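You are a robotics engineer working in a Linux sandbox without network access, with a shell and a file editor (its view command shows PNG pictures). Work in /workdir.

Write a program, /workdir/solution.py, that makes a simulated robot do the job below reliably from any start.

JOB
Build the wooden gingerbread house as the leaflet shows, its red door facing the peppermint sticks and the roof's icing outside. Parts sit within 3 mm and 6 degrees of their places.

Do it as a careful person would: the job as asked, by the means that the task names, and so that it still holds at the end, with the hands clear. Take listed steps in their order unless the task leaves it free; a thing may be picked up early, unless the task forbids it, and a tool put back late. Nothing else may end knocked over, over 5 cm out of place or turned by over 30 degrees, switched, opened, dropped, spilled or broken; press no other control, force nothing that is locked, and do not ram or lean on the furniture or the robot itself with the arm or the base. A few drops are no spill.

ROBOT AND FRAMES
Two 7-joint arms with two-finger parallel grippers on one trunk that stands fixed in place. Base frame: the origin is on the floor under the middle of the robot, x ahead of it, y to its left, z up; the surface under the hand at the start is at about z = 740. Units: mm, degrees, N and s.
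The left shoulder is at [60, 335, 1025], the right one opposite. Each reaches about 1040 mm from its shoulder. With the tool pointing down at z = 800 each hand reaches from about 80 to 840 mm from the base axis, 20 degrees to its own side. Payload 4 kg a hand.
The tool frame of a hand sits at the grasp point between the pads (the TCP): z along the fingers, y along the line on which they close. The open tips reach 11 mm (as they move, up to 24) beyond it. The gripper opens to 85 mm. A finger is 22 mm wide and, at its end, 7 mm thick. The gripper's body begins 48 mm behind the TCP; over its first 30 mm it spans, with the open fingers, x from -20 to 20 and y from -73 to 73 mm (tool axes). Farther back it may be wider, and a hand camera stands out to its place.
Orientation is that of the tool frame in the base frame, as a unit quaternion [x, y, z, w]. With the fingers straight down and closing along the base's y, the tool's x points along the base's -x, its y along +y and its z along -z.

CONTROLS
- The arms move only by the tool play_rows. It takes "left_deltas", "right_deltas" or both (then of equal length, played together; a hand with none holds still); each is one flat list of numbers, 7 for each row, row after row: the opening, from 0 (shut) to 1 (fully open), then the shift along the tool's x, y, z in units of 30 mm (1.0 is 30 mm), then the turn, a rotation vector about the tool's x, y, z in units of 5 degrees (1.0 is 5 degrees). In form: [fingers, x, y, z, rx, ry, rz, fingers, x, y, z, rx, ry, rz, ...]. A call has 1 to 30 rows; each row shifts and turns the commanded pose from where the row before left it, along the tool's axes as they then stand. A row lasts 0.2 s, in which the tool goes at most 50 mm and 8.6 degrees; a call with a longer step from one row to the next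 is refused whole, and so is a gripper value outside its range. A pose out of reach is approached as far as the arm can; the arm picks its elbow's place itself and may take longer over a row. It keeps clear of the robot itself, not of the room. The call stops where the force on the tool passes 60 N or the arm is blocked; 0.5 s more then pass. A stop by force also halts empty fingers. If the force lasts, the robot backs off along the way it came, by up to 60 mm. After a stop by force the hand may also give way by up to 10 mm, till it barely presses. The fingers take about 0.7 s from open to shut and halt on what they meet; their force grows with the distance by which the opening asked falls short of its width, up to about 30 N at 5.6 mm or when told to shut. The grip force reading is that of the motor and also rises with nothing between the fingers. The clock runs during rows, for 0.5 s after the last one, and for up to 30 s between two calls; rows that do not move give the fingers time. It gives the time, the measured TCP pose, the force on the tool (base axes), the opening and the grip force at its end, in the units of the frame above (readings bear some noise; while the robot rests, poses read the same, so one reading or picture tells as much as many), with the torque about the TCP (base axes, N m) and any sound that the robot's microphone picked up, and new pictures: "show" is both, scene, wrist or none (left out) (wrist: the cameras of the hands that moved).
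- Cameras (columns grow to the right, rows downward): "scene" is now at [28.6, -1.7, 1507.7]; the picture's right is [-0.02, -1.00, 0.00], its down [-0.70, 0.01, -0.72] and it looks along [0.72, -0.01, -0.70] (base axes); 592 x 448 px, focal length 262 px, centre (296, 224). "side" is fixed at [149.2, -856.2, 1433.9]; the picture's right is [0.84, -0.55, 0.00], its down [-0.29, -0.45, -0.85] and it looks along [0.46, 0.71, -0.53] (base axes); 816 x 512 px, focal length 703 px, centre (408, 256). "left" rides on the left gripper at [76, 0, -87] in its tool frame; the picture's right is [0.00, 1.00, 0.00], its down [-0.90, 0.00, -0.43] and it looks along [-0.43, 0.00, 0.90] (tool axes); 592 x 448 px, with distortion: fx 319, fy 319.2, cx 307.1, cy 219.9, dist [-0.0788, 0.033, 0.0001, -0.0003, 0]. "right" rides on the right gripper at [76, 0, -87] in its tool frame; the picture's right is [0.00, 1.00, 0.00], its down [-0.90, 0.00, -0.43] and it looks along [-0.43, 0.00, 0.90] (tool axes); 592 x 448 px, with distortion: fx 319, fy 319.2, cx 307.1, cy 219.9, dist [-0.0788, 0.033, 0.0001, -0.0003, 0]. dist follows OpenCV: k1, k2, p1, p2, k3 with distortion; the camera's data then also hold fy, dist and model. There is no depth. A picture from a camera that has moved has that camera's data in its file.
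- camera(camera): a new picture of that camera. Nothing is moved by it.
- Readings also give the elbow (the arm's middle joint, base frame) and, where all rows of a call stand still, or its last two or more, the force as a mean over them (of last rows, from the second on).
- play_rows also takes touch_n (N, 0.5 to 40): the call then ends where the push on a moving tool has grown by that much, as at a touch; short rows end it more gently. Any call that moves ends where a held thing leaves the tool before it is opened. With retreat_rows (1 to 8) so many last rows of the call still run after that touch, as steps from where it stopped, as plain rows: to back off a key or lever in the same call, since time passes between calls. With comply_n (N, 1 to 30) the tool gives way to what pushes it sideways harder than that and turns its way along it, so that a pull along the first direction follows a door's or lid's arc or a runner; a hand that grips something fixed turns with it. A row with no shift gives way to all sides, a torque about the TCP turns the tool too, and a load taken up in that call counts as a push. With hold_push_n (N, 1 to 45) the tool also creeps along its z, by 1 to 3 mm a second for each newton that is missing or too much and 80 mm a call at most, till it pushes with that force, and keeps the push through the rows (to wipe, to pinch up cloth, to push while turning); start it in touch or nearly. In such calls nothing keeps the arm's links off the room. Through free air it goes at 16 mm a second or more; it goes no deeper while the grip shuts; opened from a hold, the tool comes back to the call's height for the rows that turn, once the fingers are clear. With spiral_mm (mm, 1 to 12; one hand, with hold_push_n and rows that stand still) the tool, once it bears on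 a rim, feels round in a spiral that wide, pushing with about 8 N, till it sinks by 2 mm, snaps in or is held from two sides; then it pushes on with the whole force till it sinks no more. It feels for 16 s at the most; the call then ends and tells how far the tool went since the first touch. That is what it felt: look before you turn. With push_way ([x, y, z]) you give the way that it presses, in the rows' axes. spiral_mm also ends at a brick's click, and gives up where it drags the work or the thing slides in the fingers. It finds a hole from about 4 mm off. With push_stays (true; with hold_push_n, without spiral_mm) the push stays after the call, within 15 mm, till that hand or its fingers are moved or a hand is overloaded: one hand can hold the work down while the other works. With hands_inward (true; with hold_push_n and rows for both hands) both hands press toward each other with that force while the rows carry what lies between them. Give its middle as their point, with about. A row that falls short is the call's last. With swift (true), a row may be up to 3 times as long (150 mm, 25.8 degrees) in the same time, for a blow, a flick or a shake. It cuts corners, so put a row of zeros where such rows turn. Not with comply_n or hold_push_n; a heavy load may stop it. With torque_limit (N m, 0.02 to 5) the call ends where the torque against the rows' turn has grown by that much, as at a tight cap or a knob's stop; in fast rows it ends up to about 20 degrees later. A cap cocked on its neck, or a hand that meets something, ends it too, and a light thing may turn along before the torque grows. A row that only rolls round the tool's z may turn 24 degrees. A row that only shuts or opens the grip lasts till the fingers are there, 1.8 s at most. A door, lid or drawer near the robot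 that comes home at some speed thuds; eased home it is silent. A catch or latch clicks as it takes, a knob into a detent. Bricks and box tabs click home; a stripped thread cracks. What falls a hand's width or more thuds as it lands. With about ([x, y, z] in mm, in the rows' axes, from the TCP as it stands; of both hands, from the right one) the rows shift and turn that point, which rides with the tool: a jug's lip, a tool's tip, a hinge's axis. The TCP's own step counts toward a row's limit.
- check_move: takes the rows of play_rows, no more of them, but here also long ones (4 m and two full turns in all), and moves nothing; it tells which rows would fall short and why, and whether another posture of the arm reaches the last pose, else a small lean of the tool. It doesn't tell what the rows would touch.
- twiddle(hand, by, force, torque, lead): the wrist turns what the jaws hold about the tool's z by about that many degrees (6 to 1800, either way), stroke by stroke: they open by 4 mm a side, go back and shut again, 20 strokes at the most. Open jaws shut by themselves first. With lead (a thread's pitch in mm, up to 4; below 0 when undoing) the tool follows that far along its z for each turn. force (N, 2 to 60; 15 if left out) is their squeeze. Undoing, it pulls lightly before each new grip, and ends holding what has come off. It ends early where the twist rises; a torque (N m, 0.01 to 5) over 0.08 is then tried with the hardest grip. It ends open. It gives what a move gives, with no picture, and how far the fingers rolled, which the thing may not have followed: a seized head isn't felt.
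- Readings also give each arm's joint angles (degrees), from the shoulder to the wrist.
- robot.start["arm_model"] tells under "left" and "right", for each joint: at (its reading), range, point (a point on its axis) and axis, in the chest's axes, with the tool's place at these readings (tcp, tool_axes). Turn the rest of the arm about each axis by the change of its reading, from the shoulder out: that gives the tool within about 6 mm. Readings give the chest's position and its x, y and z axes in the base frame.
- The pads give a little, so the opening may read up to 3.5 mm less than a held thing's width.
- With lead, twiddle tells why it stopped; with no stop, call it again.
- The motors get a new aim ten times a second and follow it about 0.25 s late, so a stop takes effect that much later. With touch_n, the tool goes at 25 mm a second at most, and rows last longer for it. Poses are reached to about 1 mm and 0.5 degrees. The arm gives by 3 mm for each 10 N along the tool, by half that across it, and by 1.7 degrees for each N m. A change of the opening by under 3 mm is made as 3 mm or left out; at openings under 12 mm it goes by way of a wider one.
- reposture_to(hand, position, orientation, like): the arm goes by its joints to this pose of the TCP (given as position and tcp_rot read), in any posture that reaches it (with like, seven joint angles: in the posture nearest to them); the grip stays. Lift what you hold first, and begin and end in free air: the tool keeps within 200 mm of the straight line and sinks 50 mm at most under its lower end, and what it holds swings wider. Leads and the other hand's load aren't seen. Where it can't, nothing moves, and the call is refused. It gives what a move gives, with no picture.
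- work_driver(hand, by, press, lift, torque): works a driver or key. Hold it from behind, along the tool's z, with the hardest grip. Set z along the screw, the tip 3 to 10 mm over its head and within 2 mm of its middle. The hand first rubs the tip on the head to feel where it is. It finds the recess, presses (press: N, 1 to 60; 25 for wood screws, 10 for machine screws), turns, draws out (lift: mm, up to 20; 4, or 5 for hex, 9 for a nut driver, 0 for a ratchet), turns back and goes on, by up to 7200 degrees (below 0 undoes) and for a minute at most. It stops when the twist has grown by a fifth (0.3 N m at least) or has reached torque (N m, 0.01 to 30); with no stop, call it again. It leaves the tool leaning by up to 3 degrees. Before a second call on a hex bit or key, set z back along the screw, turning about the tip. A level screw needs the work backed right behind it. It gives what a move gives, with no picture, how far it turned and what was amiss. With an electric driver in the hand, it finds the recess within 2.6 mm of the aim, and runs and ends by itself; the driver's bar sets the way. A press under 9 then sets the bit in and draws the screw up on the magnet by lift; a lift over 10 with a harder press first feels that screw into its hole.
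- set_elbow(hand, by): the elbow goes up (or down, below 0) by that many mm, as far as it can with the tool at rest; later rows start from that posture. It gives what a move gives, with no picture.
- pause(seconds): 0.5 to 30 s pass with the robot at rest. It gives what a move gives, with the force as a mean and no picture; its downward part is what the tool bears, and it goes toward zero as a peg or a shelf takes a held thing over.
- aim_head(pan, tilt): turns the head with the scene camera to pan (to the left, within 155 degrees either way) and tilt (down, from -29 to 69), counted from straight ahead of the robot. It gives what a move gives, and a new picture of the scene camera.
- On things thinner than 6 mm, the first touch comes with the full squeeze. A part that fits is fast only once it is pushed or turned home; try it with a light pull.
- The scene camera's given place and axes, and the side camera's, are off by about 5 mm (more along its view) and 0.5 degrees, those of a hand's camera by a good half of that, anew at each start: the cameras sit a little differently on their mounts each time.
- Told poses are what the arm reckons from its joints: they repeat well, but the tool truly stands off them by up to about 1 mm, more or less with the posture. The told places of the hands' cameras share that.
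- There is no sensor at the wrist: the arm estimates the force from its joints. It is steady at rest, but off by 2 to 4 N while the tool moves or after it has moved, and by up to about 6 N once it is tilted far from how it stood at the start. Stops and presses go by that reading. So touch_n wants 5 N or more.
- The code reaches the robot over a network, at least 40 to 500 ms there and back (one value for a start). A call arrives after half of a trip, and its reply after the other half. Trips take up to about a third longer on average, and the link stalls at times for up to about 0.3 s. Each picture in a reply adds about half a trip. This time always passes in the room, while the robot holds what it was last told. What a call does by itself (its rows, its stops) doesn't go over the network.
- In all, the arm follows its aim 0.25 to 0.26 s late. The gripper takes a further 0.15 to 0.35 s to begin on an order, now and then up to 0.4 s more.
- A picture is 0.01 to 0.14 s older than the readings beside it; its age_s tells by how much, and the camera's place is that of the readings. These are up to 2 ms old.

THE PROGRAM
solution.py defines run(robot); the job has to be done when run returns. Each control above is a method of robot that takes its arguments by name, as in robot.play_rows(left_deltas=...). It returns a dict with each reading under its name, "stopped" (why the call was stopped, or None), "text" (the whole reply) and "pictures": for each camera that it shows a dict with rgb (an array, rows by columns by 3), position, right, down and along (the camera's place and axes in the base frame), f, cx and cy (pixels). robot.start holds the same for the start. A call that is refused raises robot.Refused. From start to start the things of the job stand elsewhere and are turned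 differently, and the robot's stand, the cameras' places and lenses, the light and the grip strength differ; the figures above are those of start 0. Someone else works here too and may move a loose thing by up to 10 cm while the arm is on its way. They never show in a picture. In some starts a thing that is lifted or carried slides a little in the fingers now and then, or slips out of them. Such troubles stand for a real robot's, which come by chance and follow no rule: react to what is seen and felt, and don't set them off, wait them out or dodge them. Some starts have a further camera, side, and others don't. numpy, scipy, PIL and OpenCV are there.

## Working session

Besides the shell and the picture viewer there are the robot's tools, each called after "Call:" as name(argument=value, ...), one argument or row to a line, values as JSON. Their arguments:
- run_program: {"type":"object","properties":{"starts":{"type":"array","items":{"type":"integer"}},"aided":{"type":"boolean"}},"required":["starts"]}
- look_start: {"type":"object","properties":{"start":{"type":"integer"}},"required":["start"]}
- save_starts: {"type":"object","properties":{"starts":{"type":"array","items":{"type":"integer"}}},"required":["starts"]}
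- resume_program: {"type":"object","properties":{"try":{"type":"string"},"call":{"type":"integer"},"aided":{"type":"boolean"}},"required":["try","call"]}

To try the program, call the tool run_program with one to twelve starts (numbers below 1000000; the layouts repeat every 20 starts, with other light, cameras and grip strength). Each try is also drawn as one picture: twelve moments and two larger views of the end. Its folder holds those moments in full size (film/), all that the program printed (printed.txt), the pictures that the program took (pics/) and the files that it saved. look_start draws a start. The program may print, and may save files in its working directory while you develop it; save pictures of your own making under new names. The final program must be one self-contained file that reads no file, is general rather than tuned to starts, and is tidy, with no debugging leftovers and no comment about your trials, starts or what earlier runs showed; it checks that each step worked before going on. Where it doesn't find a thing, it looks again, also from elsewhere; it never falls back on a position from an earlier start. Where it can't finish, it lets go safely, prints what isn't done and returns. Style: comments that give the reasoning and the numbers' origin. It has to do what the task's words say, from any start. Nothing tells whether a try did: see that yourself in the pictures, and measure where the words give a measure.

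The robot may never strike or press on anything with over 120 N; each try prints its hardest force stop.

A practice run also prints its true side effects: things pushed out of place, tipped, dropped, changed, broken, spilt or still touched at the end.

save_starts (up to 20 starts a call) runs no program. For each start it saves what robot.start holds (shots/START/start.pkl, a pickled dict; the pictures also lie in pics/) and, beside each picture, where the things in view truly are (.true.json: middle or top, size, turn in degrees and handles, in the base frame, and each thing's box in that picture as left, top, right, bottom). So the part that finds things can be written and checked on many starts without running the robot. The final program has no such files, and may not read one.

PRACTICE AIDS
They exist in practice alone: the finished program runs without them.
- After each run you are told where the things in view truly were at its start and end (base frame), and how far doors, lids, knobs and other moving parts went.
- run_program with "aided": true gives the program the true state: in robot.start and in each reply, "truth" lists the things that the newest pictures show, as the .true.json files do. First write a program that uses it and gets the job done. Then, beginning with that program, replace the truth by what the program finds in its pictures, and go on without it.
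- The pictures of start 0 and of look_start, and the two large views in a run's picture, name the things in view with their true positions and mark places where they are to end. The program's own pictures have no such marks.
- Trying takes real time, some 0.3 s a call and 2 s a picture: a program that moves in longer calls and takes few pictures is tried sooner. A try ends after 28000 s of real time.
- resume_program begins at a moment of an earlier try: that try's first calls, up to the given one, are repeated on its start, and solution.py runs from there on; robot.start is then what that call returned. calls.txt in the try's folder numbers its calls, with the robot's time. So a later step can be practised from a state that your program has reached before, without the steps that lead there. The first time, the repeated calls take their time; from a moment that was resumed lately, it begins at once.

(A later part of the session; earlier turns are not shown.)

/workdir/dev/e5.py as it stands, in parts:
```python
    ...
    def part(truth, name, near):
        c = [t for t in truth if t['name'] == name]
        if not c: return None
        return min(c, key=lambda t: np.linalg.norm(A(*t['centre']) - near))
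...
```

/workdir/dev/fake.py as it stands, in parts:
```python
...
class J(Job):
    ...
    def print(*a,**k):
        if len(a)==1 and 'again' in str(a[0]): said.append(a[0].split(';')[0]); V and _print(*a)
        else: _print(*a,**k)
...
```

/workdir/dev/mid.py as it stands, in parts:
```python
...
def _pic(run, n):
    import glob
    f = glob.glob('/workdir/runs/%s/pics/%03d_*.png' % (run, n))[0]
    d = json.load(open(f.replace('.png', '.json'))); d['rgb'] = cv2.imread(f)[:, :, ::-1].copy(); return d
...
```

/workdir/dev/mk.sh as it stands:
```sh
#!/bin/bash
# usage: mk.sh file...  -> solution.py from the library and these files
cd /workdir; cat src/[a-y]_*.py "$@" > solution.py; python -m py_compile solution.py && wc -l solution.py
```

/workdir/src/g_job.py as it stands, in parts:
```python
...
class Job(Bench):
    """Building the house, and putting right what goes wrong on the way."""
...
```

View /workdir/v/s193.png

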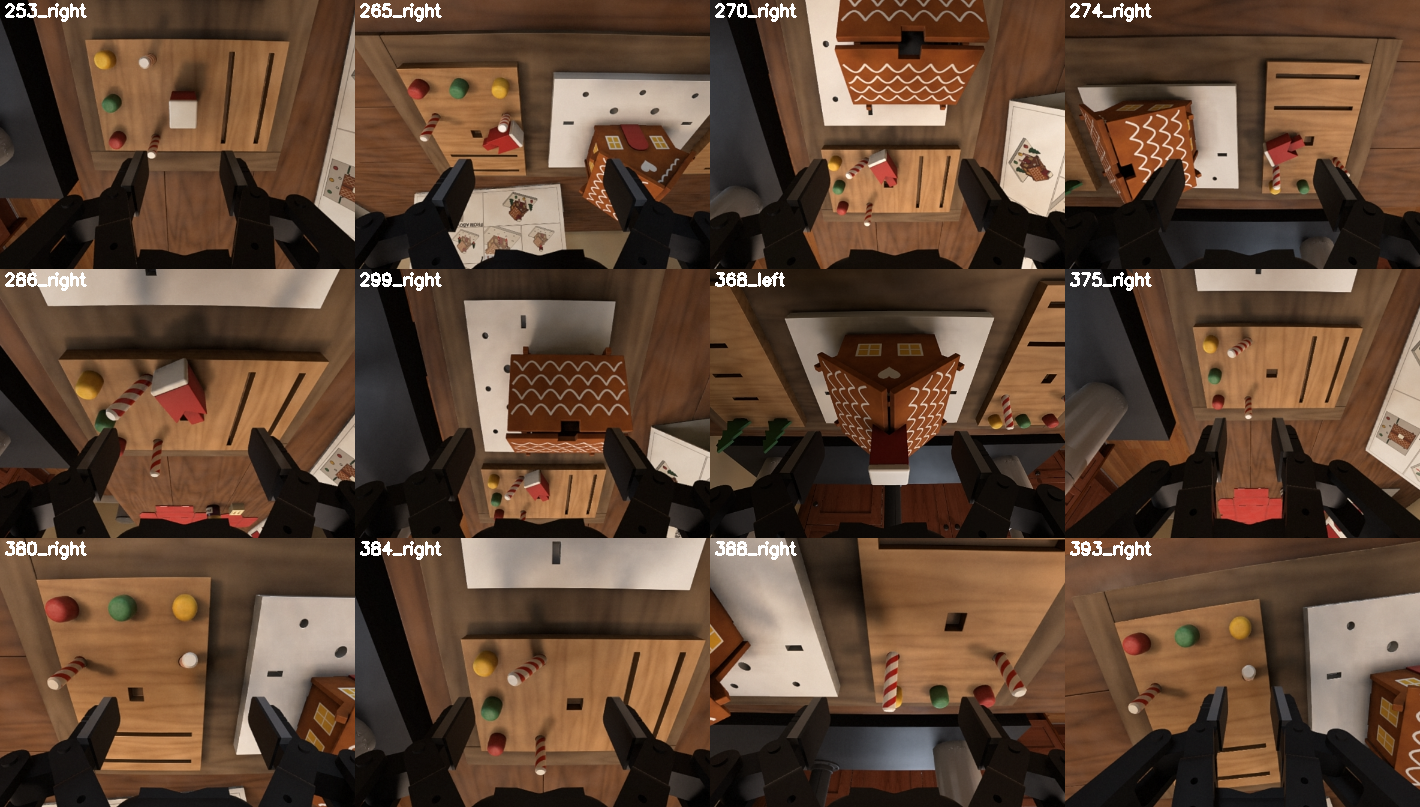

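Call:
run_program(
  starts=[200,201,202,203,204,205,206,207,208,209],
)

```text
start 200: the program ran to its end; ended at 588 s after 413 calls; force stops 0; side effects: none; picture: runs/047_start200/film.png
truly, at the start (base frame, mm): door gable middle [562.0, 250.0, 825.0], turned -90.0 degrees; window gable middle [614.0, 250.0, 825.0], turned -90.0 degrees; side wall panel middle [514.0, 250.0, 799.0], turned -90.0 degrees; side wall panel middle [464.0, 250.0, 799.0], turned -90.0 degrees; roof panel middle [617.0, -250.0, 801.0], turned -90.0 degrees; roof panel middle [567.0, -250.0, 801.0], turned -90.0 degrees; chimney middle [504.0, -250.0, 792.0], turned -90.0 degrees; fir tree middle [409.0, 290.0, 802.0], turned -90.0 degrees; fir tree middle [409.0, 210.0, 802.0], turned -90.0 degrees; peppermint stick middle [464.0, -195.0, 790.0], turned -90.0 degrees; peppermint stick middle [464.0, -305.0, 790.0], turned -90.0 degrees; red gumdrop middle [409.0, -305.0, 777.0], turned -90.0 degrees; yellow gumdrop middle [409.0, -195.0, 777.0], turned -90.0 degrees; green gumdrop middle [409.0, -250.0, 777.0], turned -90.0 degrees; slotted block middle [509.0, -250.0, 763.0], turned -90.0 degrees; slotted block middle [509.0, 250.0, 763.0], turned -90.0 degrees
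truly, at the end (base frame, mm): door gable middle [482.0, 0.0, 827.0], turned -90.0 degrees; window gable middle [574.0, 0.0, 827.0], turned -90.0 degrees; side wall panel middle [529.0, -50.0, 801.0], turned 180.0 degrees; side wall panel middle [529.0, 51.0, 801.0], turned -180.0 degrees; roof panel middle [530.0, 33.0, 865.0], turned -180.0 degrees; roof panel middle [528.0, -33.0, 865.0], turned 0.0 degrees; chimney middle [529.0, 0.0, 902.0], turned -90.0 degrees; fir tree middle [477.0, -98.0, 804.0], turned -90.0 degrees; fir tree middle [477.0, 98.0, 804.0], turned -90.0 degrees; peppermint stick middle [452.0, 33.0, 792.0], turned 0.0 degrees; peppermint stick middle [452.0, -32.0, 792.0], turned 0.0 degrees; red gumdrop middle [423.0, 80.0, 779.0], turned -30.0 degrees; yellow gumdrop middle [419.0, 0.0, 779.0], turned 0.0 degrees; green gumdrop middle [423.0, -80.0, 779.0], turned 15.0 degrees; slotted block middle [508.0, 250.0, 763.0], turned -90.0 degrees; slotted block middle [509.0, -250.0, 763.0], turned -90.0 degrees
The house is built.

start 201: the program ran to its end; ended at 584 s after 437 calls; force stops 0; side effects: none; picture: runs/047_start201/film.png
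truly, at the start (base frame, mm): door gable middle [462.0, 250.0, 825.0], turned -90.0 degrees; window gable middle [514.0, 250.0, 825.0], turned -90.0 degrees; side wall panel middle [414.0, 250.0, 799.0], turned -90.0 degrees; side wall panel middle [364.0, 250.0, 799.0], turned -90.0 degrees; roof panel middle [517.0, -250.0, 801.0], turned -90.0 degrees; roof panel middle [467.0, -250.0, 801.0], turned -90.0 degrees; chimney middle [404.0, -250.0, 792.0], turned -90.0 degrees; fir tree middle [309.0, 290.0, 802.0], turned -90.0 degrees; fir tree middle [309.0, 210.0, 802.0], turned -90.0 degrees; peppermint stick middle [364.0, -195.0, 790.0], turned -90.0 degrees; peppermint stick middle [364.0, -305.0, 790.0], turned -90.0 degrees; red gumdrop middle [309.0, -305.0, 777.0], turned -90.0 degrees; yellow gumdrop middle [309.0, -195.0, 777.0], turned -90.0 degrees; green gumdrop middle [309.0, -250.0, 777.0], turned -90.0 degrees; slotted block middle [409.0, -250.0, 763.0], turned -90.0 degrees; gingerbread house leaflet middle [755.0, -203.0, 873.0], turned -104.0 degrees
truly, at the end (base frame, mm): door gable middle [382.0, 0.0, 827.0], turned -90.0 degrees; window gable middle [474.0, 0.0, 827.0], turned -90.0 degrees; side wall panel middle [429.0, -50.0, 801.0], turned -180.0 degrees; side wall panel middle [429.0, 50.0, 801.0], turned 180.0 degrees; roof panel middle [429.0, 33.0, 865.0], turned 180.0 degrees; roof panel middle [428.0, -33.0, 865.0], turned 0.0 degrees; chimney middle [429.0, 0.0, 902.0], turned -90.0 degrees; fir tree middle [377.0, -98.0, 804.0], turned -90.0 degrees; fir tree middle [377.0, 98.0, 804.0], turned -90.0 degrees; peppermint stick middle [352.0, 32.0, 792.0], turned 0.0 degrees; peppermint stick middle [352.0, -32.0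, 792.0], turned 0.0 degrees; red gumdrop middle [323.0, 80.0, 779.0], turned -29.0 degrees; yellow gumdrop middle [319.0, 0.0, 779.0], turned 0.0 degrees; green gumdrop middle [323.0, -80.0, 779.0], turned 15.0 degrees; slotted block middle [409.0, -250.0, 763.0], turned -90.0 degrees; slotted block middle [409.0, 250.0, 763.0], turned -90.0 degrees
The house is built.

start 202: the program ran to its end; ended at 564 s after 424 calls; force stops 0; side effects: none; picture: runs/047_start202/film.png
truly, at the start (base frame, mm): door gable middle [462.0, 200.0, 825.0], turned -90.0 degrees; window gable middle [514.0, 200.0, 825.0], turned -90.0 degrees; side wall panel middle [414.0, 200.0, 799.0], turned -90.0 degrees; side wall panel middle [364.0, 200.0, 799.0], turned -90.0 degrees; roof panel middle [517.0, -300.0, 801.0], turned -90.0 degrees; roof panel middle [467.0, -300.0, 801.0], turned -90.0 degrees; chimney middle [404.0, -300.0, 792.0], turned -90.0 degrees; fir tree middle [309.0, 240.0, 802.0], turned -90.0 degrees; fir tree middle [309.0, 160.0, 802.0], turned -90.0 degrees; peppermint stick middle [364.0, -245.0, 790.0], turned -90.0 degrees; peppermint stick middle [364.0, -355.0, 790.0], turned -90.0 degrees; red gumdrop middle [309.0, -355.0, 777.0], turned -90.0 degrees; yellow gumdrop middle [309.0, -245.0, 777.0], turned -90.0 degrees; green gumdrop middle [309.0, -300.0, 777.0], turned -90.0 degrees; slotted block middle [409.0, -300.0, 763.0], turned -90.0 degrees; slotted block middle [409.0, 200.0, 763.0], turned -90.0 degrees
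truly, at the end (base frame, mm): door gable middle [382.0, -50.0, 827.0], turned -90.0 degrees; window gable middle [474.0, -50.0, 827.0], turned -90.0 degrees; side wall panel middle [429.0, -100.0, 801.0], turned 180.0 degrees; side wall panel middle [429.0, 0.0, 801.0], turned 180.0 degrees; roof panel middle [429.0, -17.0, 865.0], turned 180.0 degrees; roof panel middle [429.0, -83.0, 865.0], turned 0.0 degrees; chimney middle [429.0, -50.0, 902.0], turned -90.0 degrees; fir tree middle [377.0, -148.0, 804.0], turned -90.0 degrees; fir tree middle [377.0, 48.0, 804.0], turned -90.0 degrees; peppermint stick middle [352.0, -18.0, 792.0], turned 0.0 degrees; peppermint stick middle [352.0, -82.0, 792.0], turned 0.0 degrees; red gumdrop middle [323.0, 30.0, 779.0], turned -30.0 degrees; yellow gumdrop middle [319.0, -50.0, 779.0], turned 0.0 degrees; green gumdrop middle [323.0, -130.0, 779.0], turned 15.0 degrees; slotted block middle [409.0, -300.0, 763.0], turned -90.0 degrees; slotted block middle [409.0, 200.0, 763.0], turned -90.0 degrees
The house is built.

start 203: the program ran to its end; ended at 700 s after 445 calls; force stops 0; side effects: none; picture: runs/047_start203/film.png
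truly, at the start (base frame, mm): door gable middle [512.0, 350.0, 825.0], turned -90.0 degrees; window gable middle [564.0, 350.0, 825.0], turned -90.0 degrees; side wall panel middle [464.0, 350.0, 799.0], turned -90.0 degrees; side wall panel middle [414.0, 350.0, 799.0], turned -90.0 degrees; roof panel middle [567.0, -150.0, 801.0], turned -90.0 degrees; roof panel middle [517.0, -150.0, 801.0], turned -90.0 degrees; chimney middle [454.0, -150.0, 792.0], turned -90.0 degrees; fir tree middle [359.0, 390.0, 802.0], turned -90.0 degrees; fir tree middle [359.0, 310.0, 802.0], turned -90.0 degrees; peppermint stick middle [414.0, -95.0, 790.0], turned -90.0 degrees; peppermint stick middle [414.0, -205.0, 790.0], turned -90.0 degrees; red gumdrop middle [359.0, -205.0, 777.0], turned -90.0 degrees; yellow gumdrop middle [359.0, -95.0, 777.0], turned -90.0 degrees; green gumdrop middle [359.0, -150.0, 777.0], turned -90.0 degrees; slotted block middle [459.0, 350.0, 763.0], turned -90.0 degrees; slotted block middle [459.0, -150.0, 763.0], turned -90.0 degrees
truly, at the end (base frame, mm): door gable middle [433.0, 100.0, 827.0], turned -90.0 degrees; window gable middle [524.0, 100.0, 827.0], turned -90.0 degrees; side wall panel middle [479.0, 50.0, 801.0], turned -180.0 degrees; side wall panel middle [479.0, 150.0, 801.0], turned 180.0 degrees; roof panel middle [479.0, 133.0, 865.0], turned 180.0 degrees; roof panel middle [480.0, 67.0, 865.0], turned 0.0 degrees; chimney middle [480.0, 100.0, 902.0], turned -90.0 degrees; fir tree middle [427.0, 2.0, 804.0], turned -90.0 degrees; fir tree middle [427.0, 198.0, 804.0], turned -90.0 degrees; peppermint stick middle [402.0, 132.0, 792.0], turned 0.0 degrees; peppermint stick middle [402.0, 68.0, 792.0], turned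 0.0 degrees; red gumdrop middle [373.0, 180.0, 779.0], turned -30.0 degrees; yellow gumdrop middle [369.0, 100.0, 779.0], turned 0.0 degrees; green gumdrop middle [373.0, 20.0, 779.0], turned 16.0 degrees; slotted block middle [459.0, -150.0, 763.0], turned -90.0 degrees; slotted block middle [459.0, 350.0, 763.0], turned -90.0 degrees
The house is built.

start 204: the program ran to its end; ended at 748 s after 443 calls; force stops 0; side effects: none; picture: runs/047_start204/film.png
truly, at the start (base frame, mm): door gable middle [462.0, 250.0, 825.0], turned -90.0 degrees; window gable middle [514.0, 250.0, 825.0], turned -90.0 degrees; side wall panel middle [414.0, 250.0, 799.0], turned -90.0 degrees; side wall panel middle [364.0, 250.0, 799.0], turned -90.0 degrees; roof panel middle [517.0, -250.0, 801.0], turned -90.0 degrees; roof panel middle [467.0, -250.0, 801.0], turned -90.0 degrees; chimney middle [404.0, -250.0, 792.0], turned -90.0 degrees; fir tree middle [309.0, 290.0, 802.0], turned -90.0 degrees; fir tree middle [309.0, 210.0, 802.0], turned -90.0 degrees; peppermint stick middle [364.0, -195.0, 790.0], turned -90.0 degrees; peppermint stick middle [364.0, -305.0, 790.0], turned -90.0 degrees; red gumdrop middle [309.0, -305.0, 777.0], turned -90.0 degrees; yellow gumdrop middle [309.0, -195.0, 777.0], turned -90.0 degrees; green gumdrop middle [309.0, -250.0, 777.0], turned -90.0 degrees; slotted block middle [409.0, -250.0, 763.0], turned -90.0 degrees; slotted block middle [409.0, 250.0, 763.0], turned -90.0 degrees
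truly, at the end (base frame, mm): door gable middle [382.0, 0.0, 827.0], turned -90.0 degrees; window gable middle [474.0, 0.0, 827.0], turned -90.0 degrees; side wall panel middle [429.0, -50.0, 801.0], turned -180.0 degrees; side wall panel middle [429.0, 50.0, 801.0], turned -180.0 degrees; roof panel middle [429.0, 33.0, 865.0], turned 180.0 degrees; roof panel middle [429.0, -33.0, 865.0], turned 0.0 degrees; chimney middle [429.0, 0.0, 902.0], turned -90.0 degrees; fir tree middle [377.0, -98.0, 804.0], turned -90.0 degrees; fir tree middle [377.0, 98.0, 804.0], turned -90.0 degrees; peppermint stick middle [352.0, 32.0, 792.0], turned 0.0 degrees; peppermint stick middle [352.0, -32.0, 792.0], turned 0.0 degrees; red gumdrop middle [323.0, 80.0, 779.0], turned -30.0 degrees; yellow gumdrop middle [319.0, 0.0, 779.0], turned 3.0 degrees; green gumdrop middle [323.0, -80.0, 779.0], turned 15.0 degrees; slotted block middle [409.0, 250.0, 763.0], turned -90.0 degrees; slotted block middle [409.0, -250.0, 763.0], turned -90.0 degrees
The house is built.

start 205: the program ran to its end; ended at 595 s after 430 calls; force stops 0; side effects: none; picture: runs/047_start205/film.png
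truly, at the start (base frame, mm): door gable middle [512.0, 300.0, 825.0], turned -90.0 degrees; window gable middle [564.0, 300.0, 825.0], turned -90.0 degrees; side wall panel middle [464.0, 300.0, 799.0], turned -90.0 degrees; side wall panel middle [414.0, 300.0, 799.0], turned -90.0 degrees; roof panel middle [567.0, -200.0, 801.0], turned -90.0 degrees; roof panel middle [517.0, -200.0, 801.0], turned -90.0 degrees; chimney middle [454.0, -200.0, 792.0], turned -90.0 degrees; fir tree middle [359.0, 340.0, 802.0], turned -90.0 degrees; fir tree middle [359.0, 260.0, 802.0], turned -90.0 degrees; peppermint stick middle [414.0, -145.0, 790.0], turned -90.0 degrees; peppermint stick middle [414.0, -255.0, 790.0], turned -90.0 degrees; red gumdrop middle [359.0, -255.0, 777.0], turned -90.0 degrees; yellow gumdrop middle [359.0, -145.0, 777.0], turned -90.0 degrees; green gumdrop middle [359.0, -200.0, 777.0], turned -90.0 degrees; slotted block middle [459.0, 300.0, 763.0], turned -90.0 degrees; slotted block middle [459.0, -200.0, 763.0], turned -90.0 degrees
truly, at the end (base frame, mm): door gable middle [432.0, 50.0, 827.0], turned -90.0 degrees; window gable middle [524.0, 50.0, 827.0], turned -90.0 degrees; side wall panel middle [479.0, 0.0, 801.0], turned -180.0 degrees; side wall panel middle [479.0, 100.0, 801.0], turned 180.0 degrees; roof panel middle [480.0, 83.0, 865.0], turned 180.0 degrees; roof panel middle [479.0, 17.0, 865.0], turned 0.0 degrees; chimney middle [479.0, 50.0, 902.0], turned -90.0 degrees; fir tree middle [427.0, -48.0, 804.0], turned -90.0 degrees; fir tree middle [427.0, 148.0, 804.0], turned -90.0 degrees; peppermint stick middle [402.0, 82.0, 792.0], turned 0.0 degrees; peppermint stick middle [402.0, 18.0, 792.0], turned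 0.0 degrees; red gumdrop middle [373.0, 130.0, 779.0], turned -31.0 degrees; yellow gumdrop middle [369.0, 50.0, 779.0], turned 0.0 degrees; green gumdrop middle [373.0, -30.0, 779.0], turned 15.0 degrees; slotted block middle [459.0, 300.0, 763.0], turned -90.0 degrees; slotted block middle [459.0, -200.0, 763.0], turned -90.0 degrees
The house is built.

start 206: the program ran to its end; ended at 1346 s after 752 calls; force stops 0; side effects: none; picture: runs/047_start206/film.png
truly, at the start (base frame, mm): door gable middle [512.0, 300.0, 825.0], turned -90.0 degrees; window gable middle [564.0, 300.0, 825.0], turned -90.0 degrees; side wall panel middle [464.0, 300.0, 799.0], turned -90.0 degrees; side wall panel middle [414.0, 300.0, 799.0], turned -90.0 degrees; roof panel middle [567.0, -200.0, 801.0], turned -90.0 degrees; roof panel middle [517.0, -200.0, 801.0], turned -90.0 degrees; chimney middle [454.0, -200.0, 792.0], turned -90.0 degrees; fir tree middle [359.0, 340.0, 802.0], turned -90.0 degrees; fir tree middle [359.0, 260.0, 802.0], turned -90.0 degrees; peppermint stick middle [414.0, -145.0, 790.0], turned -90.0 degrees; peppermint stick middle [414.0, -255.0, 790.0], turned -90.0 degrees; red gumdrop middle [359.0, -255.0, 777.0], turned -90.0 degrees; yellow gumdrop middle [359.0, -145.0, 777.0], turned -90.0 degrees; green gumdrop middle [359.0, -200.0, 777.0], turned -90.0 degrees; slotted block middle [459.0, 300.0, 763.0], turned -90.0 degrees; slotted block middle [459.0, -200.0, 763.0], turned -90.0 degrees
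truly, at the end (base frame, mm): door gable middle [359.0, 52.0, 778.0], turned -91.0 degrees; window gable middle [524.0, 50.0, 827.0], turned 90.0 degrees; side wall panel middle [467.0, 40.0, 782.0], turned -155.0 degrees; side wall panel middle [473.0, 141.0, 777.0], turned -171.0 degrees; roof panel middle [459.0, -386.0, 789.0], turned -90.0 degrees; roof panel middle [411.0, 50.0, 794.0], turned 15.0 degrees; chimney middle [454.0, -200.0, 792.0], turned -90.0 degrees; fir tree middle [359.0, 340.0, 802.0], turned -90.0 degrees; fir tree middle [359.0, 260.0, 802.0], turned -90.0 degrees; peppermint stick middle [414.0, -145.0, 790.0], turned -90.0 degrees; peppermint stick middle [414.0, -255.0, 790.0], turned -90.0 degrees; red gumdrop middle [359.0, -255.0, 777.0], turned -90.0 degrees; yellow gumdrop middle [359.0, -145.0, 777.0], turned -90.0 degrees; green gumdrop middle [359.0, -200.0, 777.0], turned -90.0 degrees; slotted block middle [459.0, 300.0, 763.0], turned -90.0 degrees; slotted block middle [459.0, -200.0, 763.0], turned -90.0 degrees
the snow base is not where it was; trying again
the snow base is not where it was; trying again
the snow base is not where it was; trying again
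the snow base is not where it was; trying again
the fingers did not get hold of the door gable; trying again
Not finished: the door gable is nowhere on the table. Not done: door gable, right wall, left wall, right roof panel, left roof panel, chimney, left stick, right stick, left tree, right tree, red gumdrop, yellow gumdrop, green gumdrop.

start 207: the program ran to its end; ended at 583 s after 414 calls; force stops 0; side effects: none; picture: runs/047_start207/film.png
truly, at the start (base frame, mm): door gable middle [512.0, 350.0, 825.0], turned -90.0 degrees; window gable middle [564.0, 350.0, 825.0], turned -90.0 degrees; side wall panel middle [464.0, 350.0, 799.0], turned -90.0 degrees; side wall panel middle [414.0, 350.0, 799.0], turned -90.0 degrees; roof panel middle [567.0, -150.0, 801.0], turned -90.0 degrees; roof panel middle [517.0, -150.0, 801.0], turned -90.0 degrees; chimney middle [454.0, -150.0, 792.0], turned -90.0 degrees; fir tree middle [359.0, 390.0, 802.0], turned -90.0 degrees; fir tree middle [359.0, 310.0, 802.0], turned -90.0 degrees; peppermint stick middle [414.0, -95.0, 790.0], turned -90.0 degrees; peppermint stick middle [414.0, -205.0, 790.0], turned -90.0 degrees; red gumdrop middle [359.0, -205.0, 777.0], turned -90.0 degrees; yellow gumdrop middle [359.0, -95.0, 777.0], turned -90.0 degrees; green gumdrop middle [359.0, -150.0, 777.0], turned -90.0 degrees; slotted block middle [459.0, -150.0, 763.0], turned -90.0 degrees; slotted block middle [459.0, 350.0, 763.0], turned -90.0 degrees
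truly, at the end (base frame, mm): door gable middle [432.0, 101.0, 827.0], turned -90.0 degrees; window gable middle [524.0, 101.0, 827.0], turned -90.0 degrees; side wall panel middle [479.0, 50.0, 801.0], turned -180.0 degrees; side wall panel middle [479.0, 150.0, 801.0], turned -180.0 degrees; roof panel middle [479.0, 133.0, 865.0], turned -180.0 degrees; roof panel middle [479.0, 68.0, 865.0], turned 0.0 degrees; chimney middle [479.0, 101.0, 902.0], turned -90.0 degrees; fir tree middle [427.0, 2.0, 804.0], turned -90.0 degrees; fir tree middle [427.0, 198.0, 804.0], turned -90.0 degrees; peppermint stick middle [402.0, 133.0, 792.0], turned 0.0 degrees; peppermint stick middle [402.0, 68.0, 792.0], turned 0.0 degrees; red gumdrop middle [373.0, 180.0, 779.0], turned -30.0 degrees; yellow gumdrop middle [369.0, 101.0, 779.0], turned 0.0 degrees; green gumdrop middle [373.0, 21.0, 779.0], turned 16.0 degrees; slotted block middle [459.0, 350.0, 763.0], turned -90.0 degrees; slotted block middle [459.0, -150.0, 763.0], turned -90.0 degrees
The house is built.

start 208: the program ran to its end; ended at 724 s after 423 calls; force stops 0; side effects: none; picture: runs/047_start208/film.png
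truly, at the start (base frame, mm): door gable middle [512.0, 250.0, 825.0], turned -90.0 degrees; window gable middle [564.0, 250.0, 825.0], turned -90.0 degrees; side wall panel middle [464.0, 250.0, 799.0], turned -90.0 degrees; side wall panel middle [414.0, 250.0, 799.0], turned -90.0 degrees; roof panel middle [567.0, -250.0, 801.0], turned -90.0 degrees; roof panel middle [517.0, -250.0, 801.0], turned -90.0 degrees; chimney middle [454.0, -250.0, 792.0], turned -90.0 degrees; fir tree middle [359.0, 290.0, 802.0], turned -90.0 degrees; fir tree middle [359.0, 210.0, 802.0], turned -90.0 degrees; peppermint stick middle [414.0, -195.0, 790.0], turned -90.0 degrees; peppermint stick middle [414.0, -305.0, 790.0], turned -90.0 degrees; red gumdrop middle [359.0, -305.0, 777.0], turned -90.0 degrees; yellow gumdrop middle [359.0, -195.0, 777.0], turned -90.0 degrees; green gumdrop middle [359.0, -250.0, 777.0], turned -90.0 degrees; slotted block middle [459.0, -250.0, 763.0], turned -90.0 degrees; slotted block middle [459.0, 250.0, 763.0], turned -90.0 degrees
truly, at the end (base frame, mm): door gable middle [433.0, 0.0, 827.0], turned -90.0 degrees; window gable middle [524.0, 0.0, 827.0], turned -90.0 degrees; side wall panel middle [479.0, -50.0, 801.0], turned -180.0 degrees; side wall panel middle [479.0, 50.0, 801.0], turned -180.0 degrees; roof panel middle [479.0, 33.0, 865.0], turned -180.0 degrees; roof panel middle [479.0, -33.0, 865.0], turned 0.0 degrees; chimney middle [479.0, 0.0, 902.0], turned -90.0 degrees; fir tree middle [427.0, -98.0, 804.0], turned -90.0 degrees; fir tree middle [427.0, 98.0, 804.0], turned -90.0 degrees; peppermint stick middle [402.0, 32.0, 792.0], turned 0.0 degrees; peppermint stick middle [402.0, -32.0, 792.0], turned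 0.0 degrees; red gumdrop middle [373.0, 80.0, 779.0], turned -31.0 degrees; yellow gumdrop middle [369.0, 0.0, 779.0], turned 0.0 degrees; green gumdrop middle [373.0, -80.0, 779.0], turned 15.0 degrees; slotted block middle [459.0, 250.0, 763.0], turned -90.0 degrees; slotted block middle [459.0, -250.0, 763.0], turned -90.0 degrees
The house is built.

start 209: the program ran to its end; ended at 672 s after 416 calls; force stops 0; side effects: none; picture: runs/047_start209/film.png
truly, at the start (base frame, mm): door gable middle [512.0, 200.0, 825.0], turned -90.0 degrees; window gable middle [564.0, 200.0, 825.0], turned -90.0 degrees; side wall panel middle [464.0, 200.0, 799.0], turned -90.0 degrees; side wall panel middle [414.0, 200.0, 799.0], turned -90.0 degrees; roof panel middle [567.0, -300.0, 801.0], turned -90.0 degrees; roof panel middle [517.0, -300.0, 801.0], turned -90.0 degrees; chimney middle [454.0, -300.0, 792.0], turned -90.0 degrees; fir tree middle [359.0, 240.0, 802.0], turned -90.0 degrees; fir tree middle [359.0, 160.0, 802.0], turned -90.0 degrees; peppermint stick middle [414.0, -245.0, 790.0], turned -90.0 degrees; peppermint stick middle [414.0, -355.0, 790.0], turned -90.0 degrees; red gumdrop middle [359.0, -355.0, 777.0], turned -90.0 degrees; yellow gumdrop middle [359.0, -245.0, 777.0], turned -90.0 degrees; green gumdrop middle [359.0, -300.0, 777.0], turned -90.0 degrees; slotted block middle [459.0, -300.0, 763.0], turned -90.0 degrees; slotted block middle [459.0, 200.0, 763.0], turned -90.0 degrees
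truly, at the end (base frame, mm): door gable middle [432.0, -50.0, 827.0], turned -90.0 degrees; window gable middle [524.0, -50.0, 827.0], turned -90.0 degrees; side wall panel middle [479.0, -100.0, 801.0], turned 180.0 degrees; side wall panel middle [479.0, 0.0, 801.0], turned 180.0 degrees; roof panel middle [480.0, -17.0, 865.0], turned 180.0 degrees; roof panel middle [480.0, -83.0, 865.0], turned 0.0 degrees; chimney middle [480.0, -50.0, 902.0], turned -90.0 degrees; fir tree middle [427.0, -148.0, 804.0], turned -90.0 degrees; fir tree middle [427.0, 48.0, 804.0], turned -91.0 degrees; peppermint stick middle [402.0, -18.0, 792.0], turned 0.0 degrees; peppermint stick middle [402.0, -82.0, 792.0], turned 0.0 degrees; red gumdrop middle [373.0, 30.0, 779.0], turned -26.0 degrees; yellow gumdrop middle [369.0, -50.0, 779.0], turned 2.0 degrees; green gumdrop middle [373.0, -130.0, 779.0], turned 15.0 degrees; slotted block middle [459.0, 200.0, 763.0], turned -90.0 degrees; slotted block middle [459.0, -300.0, 763.0], turned -90.0 degrees
The house is built.
```

```bash
cd /workdir/runs/047_start206/pics && ls *.png | tr '\n' ' ' | sed 's/.png//g; s/_right/r/g; s/_left/l/g'; cat > /workdir/dev/pm.py <<'EOF'
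"""python dev/pm.py RUN out.png cols n1 n2 ... : montage of a run's pictures"""
import glob,cv2,numpy as np,sys
run,out,cols=sys.argv[1],sys.argv[2],int(sys.argv[3]); w=1420//cols; h=int(w*448/592); ims=[]
for n in sys.argv[4:]:
    f=sorted(glob.glob('/workdir/runs/%s/pics/%03d_*.png'%(run,int(n))))[0]
    im=cv2.resize(cv2.imread(f),(w,h),interpolation=cv2.INTER_AREA); cv2.putText(im,f.split('/')[-1][:-4],(4,16),0,0.55,(255,255,255),2); ims.append(im)
while len(ims)%cols: ims.append(ims[0]*0)
cv2.imwrite(out,np.vstack([np.hstack(ims[i:i+cols]) for i in range(0,len(ims),cols)]))
EOF
cat /workdir/dev/replay.py
```

```text
000l 000r 000_scene 000_side 012r 018r 023r 028r 035l 040l 045l 050l 055l 066l 070l 078l 082l 094l 098l 106l 110l 121l 125l 132l 137l 147l 152l 159l 163l 167l 172l 178r 188r 192r 201r 205r 215r 218r 223r 226r 230r 233r 238r 241r 245r 248r 253r 256r 260r 263r 267r 271r 285l 289l 294l 298l 302l 308l 312l 317l 321l 325l 329l 334l 338l 342l 347l 351l 355l 360l 364l 368l 372l 376l 381l 385l 389l 393l 397l 402l 406l 410l 423l 425r 428r 437l 439r 446r 450r 475r 479r 483r 487r 492r 496r 500r 506l 513l 518l 522l 526l 530l 534l 538l 543l 547l 551l 555l 559l 564l 568l 572l 576l 581l 585l 589l 593l 597l 602l 606l 610l 614l 618l 623l 627l 631l 635l 642r 649r 655l 659l 664l 671l 675l 679l 686r 690r 694r 702l 706l 710l 714l 718l 722l 729r 733r 737r 743l 747l 751l 756l 760l 764l 768l 772l 778r 782r 787r 793l 798l 804r 808r 812r # replays a recorded run through the current library; job is left at the state of call `upto`
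class Stop(BaseException): pass
class Replay:
    class Refused(Exception): pass
    def __init__(s, run, upto):
        s.R = records(run); s.start = s.R[0][2]; s.k = 0; s.upto = upto
    def __getattr__(s, name):
        def call(**kw):
            while True:
                if s.k >= s.upto or s.k + 1 >= len(s.R): raise Stop()
                s.k += 1
                n, k, r = s.R[s.k]
                if n == name: break
                if name == 'check_move': s.k -= 1; return dict(text='')
                if n != 'check_move': print('MISMATCH', s.k, n, name); raise Stop()
            if isinstance(r, tuple): raise s.Refused(r[1])
            return r
        return call
VIEWS = {}
def replay(run, upto):
    robot = Replay(run, upto); job = Job(robot)
    look = job.look
    def look2(arm):
        v = look(arm); VIEWS[robot.k] = v; return v
    job.look = look2
    try: job.build()
    except Stop: pass
    return job
def keep_state(job, name):
    B = [job.kit.board, *job.kit.holders, *job.kit.parts]
    pickle.dump(([(b.name, b.local, b.parent.name if b.parent else None, getattr(b, 'state', None)) for b in B],
                 {k: (v.__dict__ | dict(hands=[(h.shape.corners[:, 1].max(), h.pose) for h in v.hands])) for k, v in list(VIEWS.items())[-8:]}), open(name, 'wb'))
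```

View /workdir/runs/047_start206/film.png

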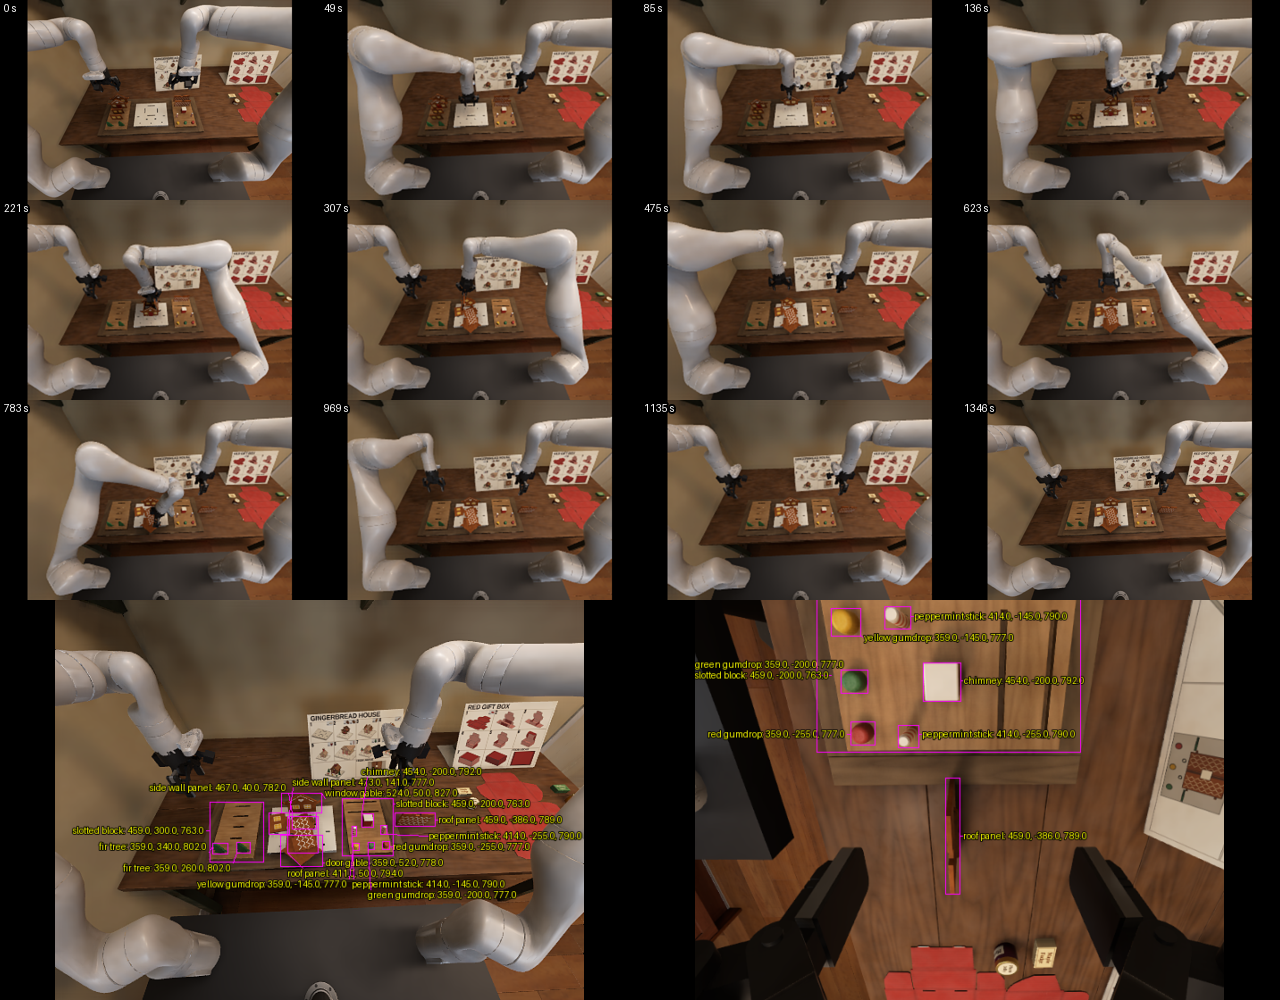

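```bash
cd /workdir && python dev/pm.py 047_start206 v/s206.png 3 172 188 192 201 205 215 218 223 230; sed -n 176,206p runs/047_start206/calls.txt | tr '\n' ';'
```

```text
176 242.8 s play_rows;177 244.0 s play_rows;178 245.2 s play_rows;179 246.4 s play_rows;180 246.5 s check_move;181 252.1 s play_rows;182 253.2 s pause;183 253.3 s camera;184 255.3 s play_rows;185 256.4 s pause;186 256.5 s camera;187 257.6 s check_move;188 258.8 s play_rows;189 259.9 s pause;190 259.9 s camera;191 262.2 s play_rows;192 263.2 s pause;193 263.3 s camera;194 264.2 s check_move;195 267.1 s play_rows;196 268.2 s pause;197 268.3 s camera;198 270.3 s play_rows;199 271.4 s pause;200 271.6 s camera;201 272.6 s check_move;202 275.6 s play_rows;203 276.7 s pause;204 276.8 s camera;205 278.8 s play_rows;206 279.9 s pause;
```

View /workdir/v/s206.png

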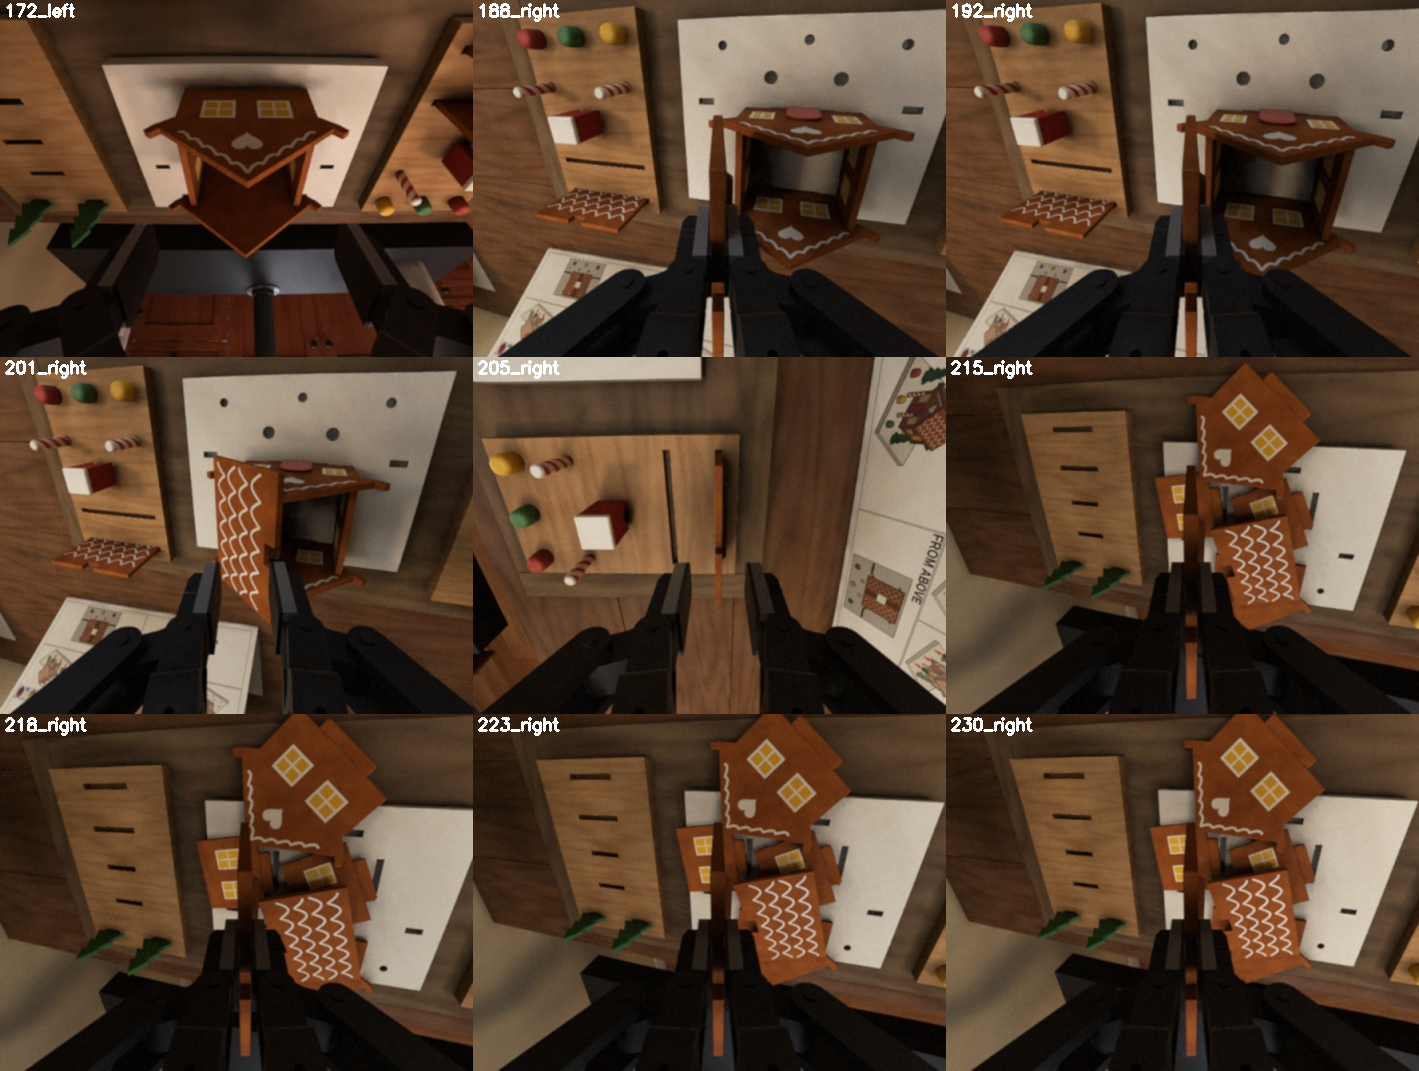

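```bash
cd /workdir && sed -n 168,186p runs/047_start206/calls.txt | tr '\n' ';'; cat dev/rec.py | head -40; cat > dev/stop1.py <<'EOF'

class Done(BaseException): pass
_adv = Job.advance
def _adv2(s, part):
    if part.name == 'chimney' or part.troubles: raise Done
    return _adv(s, part)
Job.advance = _adv2
_run2 = run
def run(robot):
    try: _run2(robot)
    except Done: pass
EOF
dev/mk.sh dev/rec.py dev/dbg.py dev/stop1.py
```

```text
168 233.0 s play_rows;169 234.1 s pause;170 234.2 s camera;171 234.4 s check_move;172 238.4 s play_rows;173 239.5 s pause;174 239.6 s camera;175 240.7 s play_rows;176 242.8 s play_rows;177 244.0 s play_rows;178 245.2 s play_rows;179 246.4 s play_rows;180 246.5 s check_move;181 252.1 s play_rows;182 253.2 s pause;183 253.3 s camera;184 255.3 s play_rows;185 256.4 s pause;186 256.5 s camera;import pickle, time
np.set_printoptions(suppress=True, precision=2, linewidth=200)
class Rec:
    """dev only: records every call so a run can be replayed offline"""
    def __init__(s, robot):
        s._r = robot; s.Refused = robot.Refused; s.start = robot.start
        s._f = open('rec.pkl', 'wb'); s._dump(('start', {}, s._pack(robot.start)))
    def _dump(s, x): pickle.dump(x, s._f); s._f.flush()
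    def _pack(s, r):
        r = dict(r)
        if r.get('pictures'):
            r['pictures'] = {k: {**p, 'rgb': cv2.imencode('.png', np.asarray(p['rgb']))[1]} for k, p in r['pictures'].items()}
        return r
    def __getattr__(s, name):
        f = getattr(s._r, name)
        def call(**kw):
            try: r = f(**kw)
            except s.Refused as e:
                s._dump((name, kw, ('refused', str(e)))); raise
            s._dump((name, kw, s._pack(r))); return r
        return call
2283 solution.py
```

Call:
run_program(
  starts=[206],
  aided=true,
)

```text
start 206: the program ran to its end; ended at 162 s after 113 calls; force stops 0; side effects: none; picture: runs/048_start206/film.png
truly, at the start (base frame, mm): door gable middle [512.0, 300.0, 825.0], turned -90.0 degrees; window gable middle [564.0, 300.0, 825.0], turned -90.0 degrees; side wall panel middle [464.0, 300.0, 799.0], turned -90.0 degrees; side wall panel middle [414.0, 300.0, 799.0], turned -90.0 degrees; roof panel middle [567.0, -200.0, 801.0], turned -90.0 degrees; roof panel middle [517.0, -200.0, 801.0], turned -90.0 degrees; chimney middle [454.0, -200.0, 792.0], turned -90.0 degrees; fir tree middle [359.0, 340.0, 802.0], turned -90.0 degrees; fir tree middle [359.0, 260.0, 802.0], turned -90.0 degrees; peppermint stick middle [414.0, -145.0, 790.0], turned -90.0 degrees; peppermint stick middle [414.0, -255.0, 790.0], turned -90.0 degrees; red gumdrop middle [359.0, -255.0, 777.0], turned -90.0 degrees; yellow gumdrop middle [359.0, -145.0, 777.0], turned -90.0 degrees; green gumdrop middle [359.0, -200.0, 777.0], turned -90.0 degrees; slotted block middle [459.0, 300.0, 763.0], turned -90.0 degrees; slotted block middle [459.0, -200.0, 763.0], turned -90.0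 degrees
truly, at the end (base frame, mm): door gable middle [432.0, 50.0, 827.0], turned -90.0 degrees; window gable middle [524.0, 50.0, 827.0], turned -90.0 degrees; side wall panel middle [484.0, 295.0, 805.0], turned -88.0 degrees; side wall panel middle [418.0, 299.0, 799.0], turned -91.0 degrees; roof panel middle [567.0, -200.0, 801.0], turned -90.0 degrees; roof panel middle [517.0, -200.0, 801.0], turned -90.0 degrees; chimney middle [454.0, -200.0, 792.0], turned -90.0 degrees; fir tree middle [364.0, 341.0, 802.0], turned -91.0 degrees; fir tree middle [362.0, 261.0, 802.0], turned -92.0 degrees; peppermint stick middle [414.0, -145.0, 790.0], turned -90.0 degrees; peppermint stick middle [414.0, -255.0, 790.0], turned -90.0 degrees; red gumdrop middle [359.0, -255.0, 777.0], turned -90.0 degrees; yellow gumdrop middle [359.0, -145.0, 777.0], turned -90.0 degrees; green gumdrop middle [359.0, -200.0, 777.0], turned -90.0 degrees; slotted block middle [463.0, 299.0, 763.0], turned -92.0 degrees; snow base middle [449.0, 50.0, 764.0], turned -90.0 degrees
the right wall slipped out of the fingers; trying again
time 162 calls 113
```

```bash
cd /workdir && cat > solution.py <<'EOF'
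def run(robot):
    print(robot.start['text'][:1100])
    robot.camera(camera='right'); robot.camera(camera='side'); robot.camera(camera='scene')
EOF
```

```text
(no output)
```

Call:
resume_program(
  try="047_start206",
  call=181,
)

```text
start 206: the program ran to its end; ended at 253 s after 3 calls; force stops 0; side effects: house roof0 is still touched; picture: runs/049_start206/film.png
truly, at the start (base frame, mm): door gable middle [512.0, 300.0, 825.0], turned -90.0 degrees; window gable middle [564.0, 300.0, 825.0], turned -90.0 degrees; side wall panel middle [464.0, 300.0, 799.0], turned -90.0 degrees; side wall panel middle [414.0, 300.0, 799.0], turned -90.0 degrees; roof panel middle [567.0, -200.0, 801.0], turned -90.0 degrees; roof panel middle [517.0, -200.0, 801.0], turned -90.0 degrees; chimney middle [454.0, -200.0, 792.0], turned -90.0 degrees; fir tree middle [359.0, 340.0, 802.0], turned -90.0 degrees; fir tree middle [359.0, 260.0, 802.0], turned -90.0 degrees; peppermint stick middle [414.0, -145.0, 790.0], turned -90.0 degrees; peppermint stick middle [414.0, -255.0, 790.0], turned -90.0 degrees; red gumdrop middle [359.0, -255.0, 777.0], turned -90.0 degrees; yellow gumdrop middle [359.0, -145.0, 777.0], turned -90.0 degrees; green gumdrop middle [359.0, -200.0, 777.0], turned -90.0 degrees; slotted block middle [459.0, 300.0, 763.0], turned -90.0 degrees; slotted block middle [459.0, -200.0, 763.0], turned -90.0 degrees
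truly, at the end (base frame, mm): door gable middle [359.0, 52.0, 778.0], turned -91.0 degrees; window gable middle [555.0, 83.0, 775.0], turned -132.0 degrees; side wall panel middle [467.0, 41.0, 782.0], turned -155.0 degrees; side wall panel middle [473.0, 141.0, 777.0], turned -171.0 degrees; roof panel middle [482.0, 97.0, 936.0], turned 179.0 degrees; roof panel middle [413.0, 53.0, 795.0], turned 17.0 degrees; chimney middle [454.0, -200.0, 792.0], turned -90.0 degrees; fir tree middle [359.0, 340.0, 802.0], turned -90.0 degrees; fir tree middle [359.0, 260.0, 802.0], turned -90.0 degrees; peppermint stick middle [414.0, -145.0, 790.0], turned -90.0 degrees; peppermint stick middle [414.0, -255.0, 790.0], turned -90.0 degrees; red gumdrop middle [359.0, -255.0, 777.0], turned -90.0 degrees; yellow gumdrop middle [359.0, -145.0, 777.0], turned -90.0 degrees; green gumdrop middle [359.0, -200.0, 777.0], turned -90.0 degrees; snow base middle [449.0, 50.0, 764.0], turned -90.0 degrees; oak pastry board middle [459.0, 50.0, 747.0], turned -90.0 degrees
time_s: 252.1
left_position: [477.7, 359.3, 1015.1]
left_tcp_rot: [0.709, -0.705, -0.001, -0.001]
left_force: [0.9, 1.5, 0.1]
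left_ft_torque: [-0.17, 0.05, -0.07]
left_grip_width: 85.2
left_grasp_force: 0.0
left_joint angles: [-23.1, 18.9, -25.9, 91.7, 8.7, 71.4, 85.3]
left_elbow: [181.2, 388.2, 1423.9]
right_position: [502.8, 85.6, 987.8]
right_tcp_rot: [0.992, -0.003, 0.006, -0.127]
right_force: [0.4, -1.3, 0.9]
right_ft_torque: [0.23, -0.01, 0.07]
right_grip_width: 6.0
right_grasp_force: 38.1
right_joint angles: [27.8, 37.7, -18.7, 67.4, 1.1, 65.9, -42.4]
right_elbow: [289.0, -216.1, 1359.0]
right joints allow a turn about the tool's z of: [150.0, -250.0]
chest position: [0.1, 0.0, 1024.8]
chest axes: [[1.0, 0.0, 0.0], [0.0, 1.0, 0.0], [0.0, 0.0, 1.0]]
head pan, tilt: [-2.2, 52.4]
```

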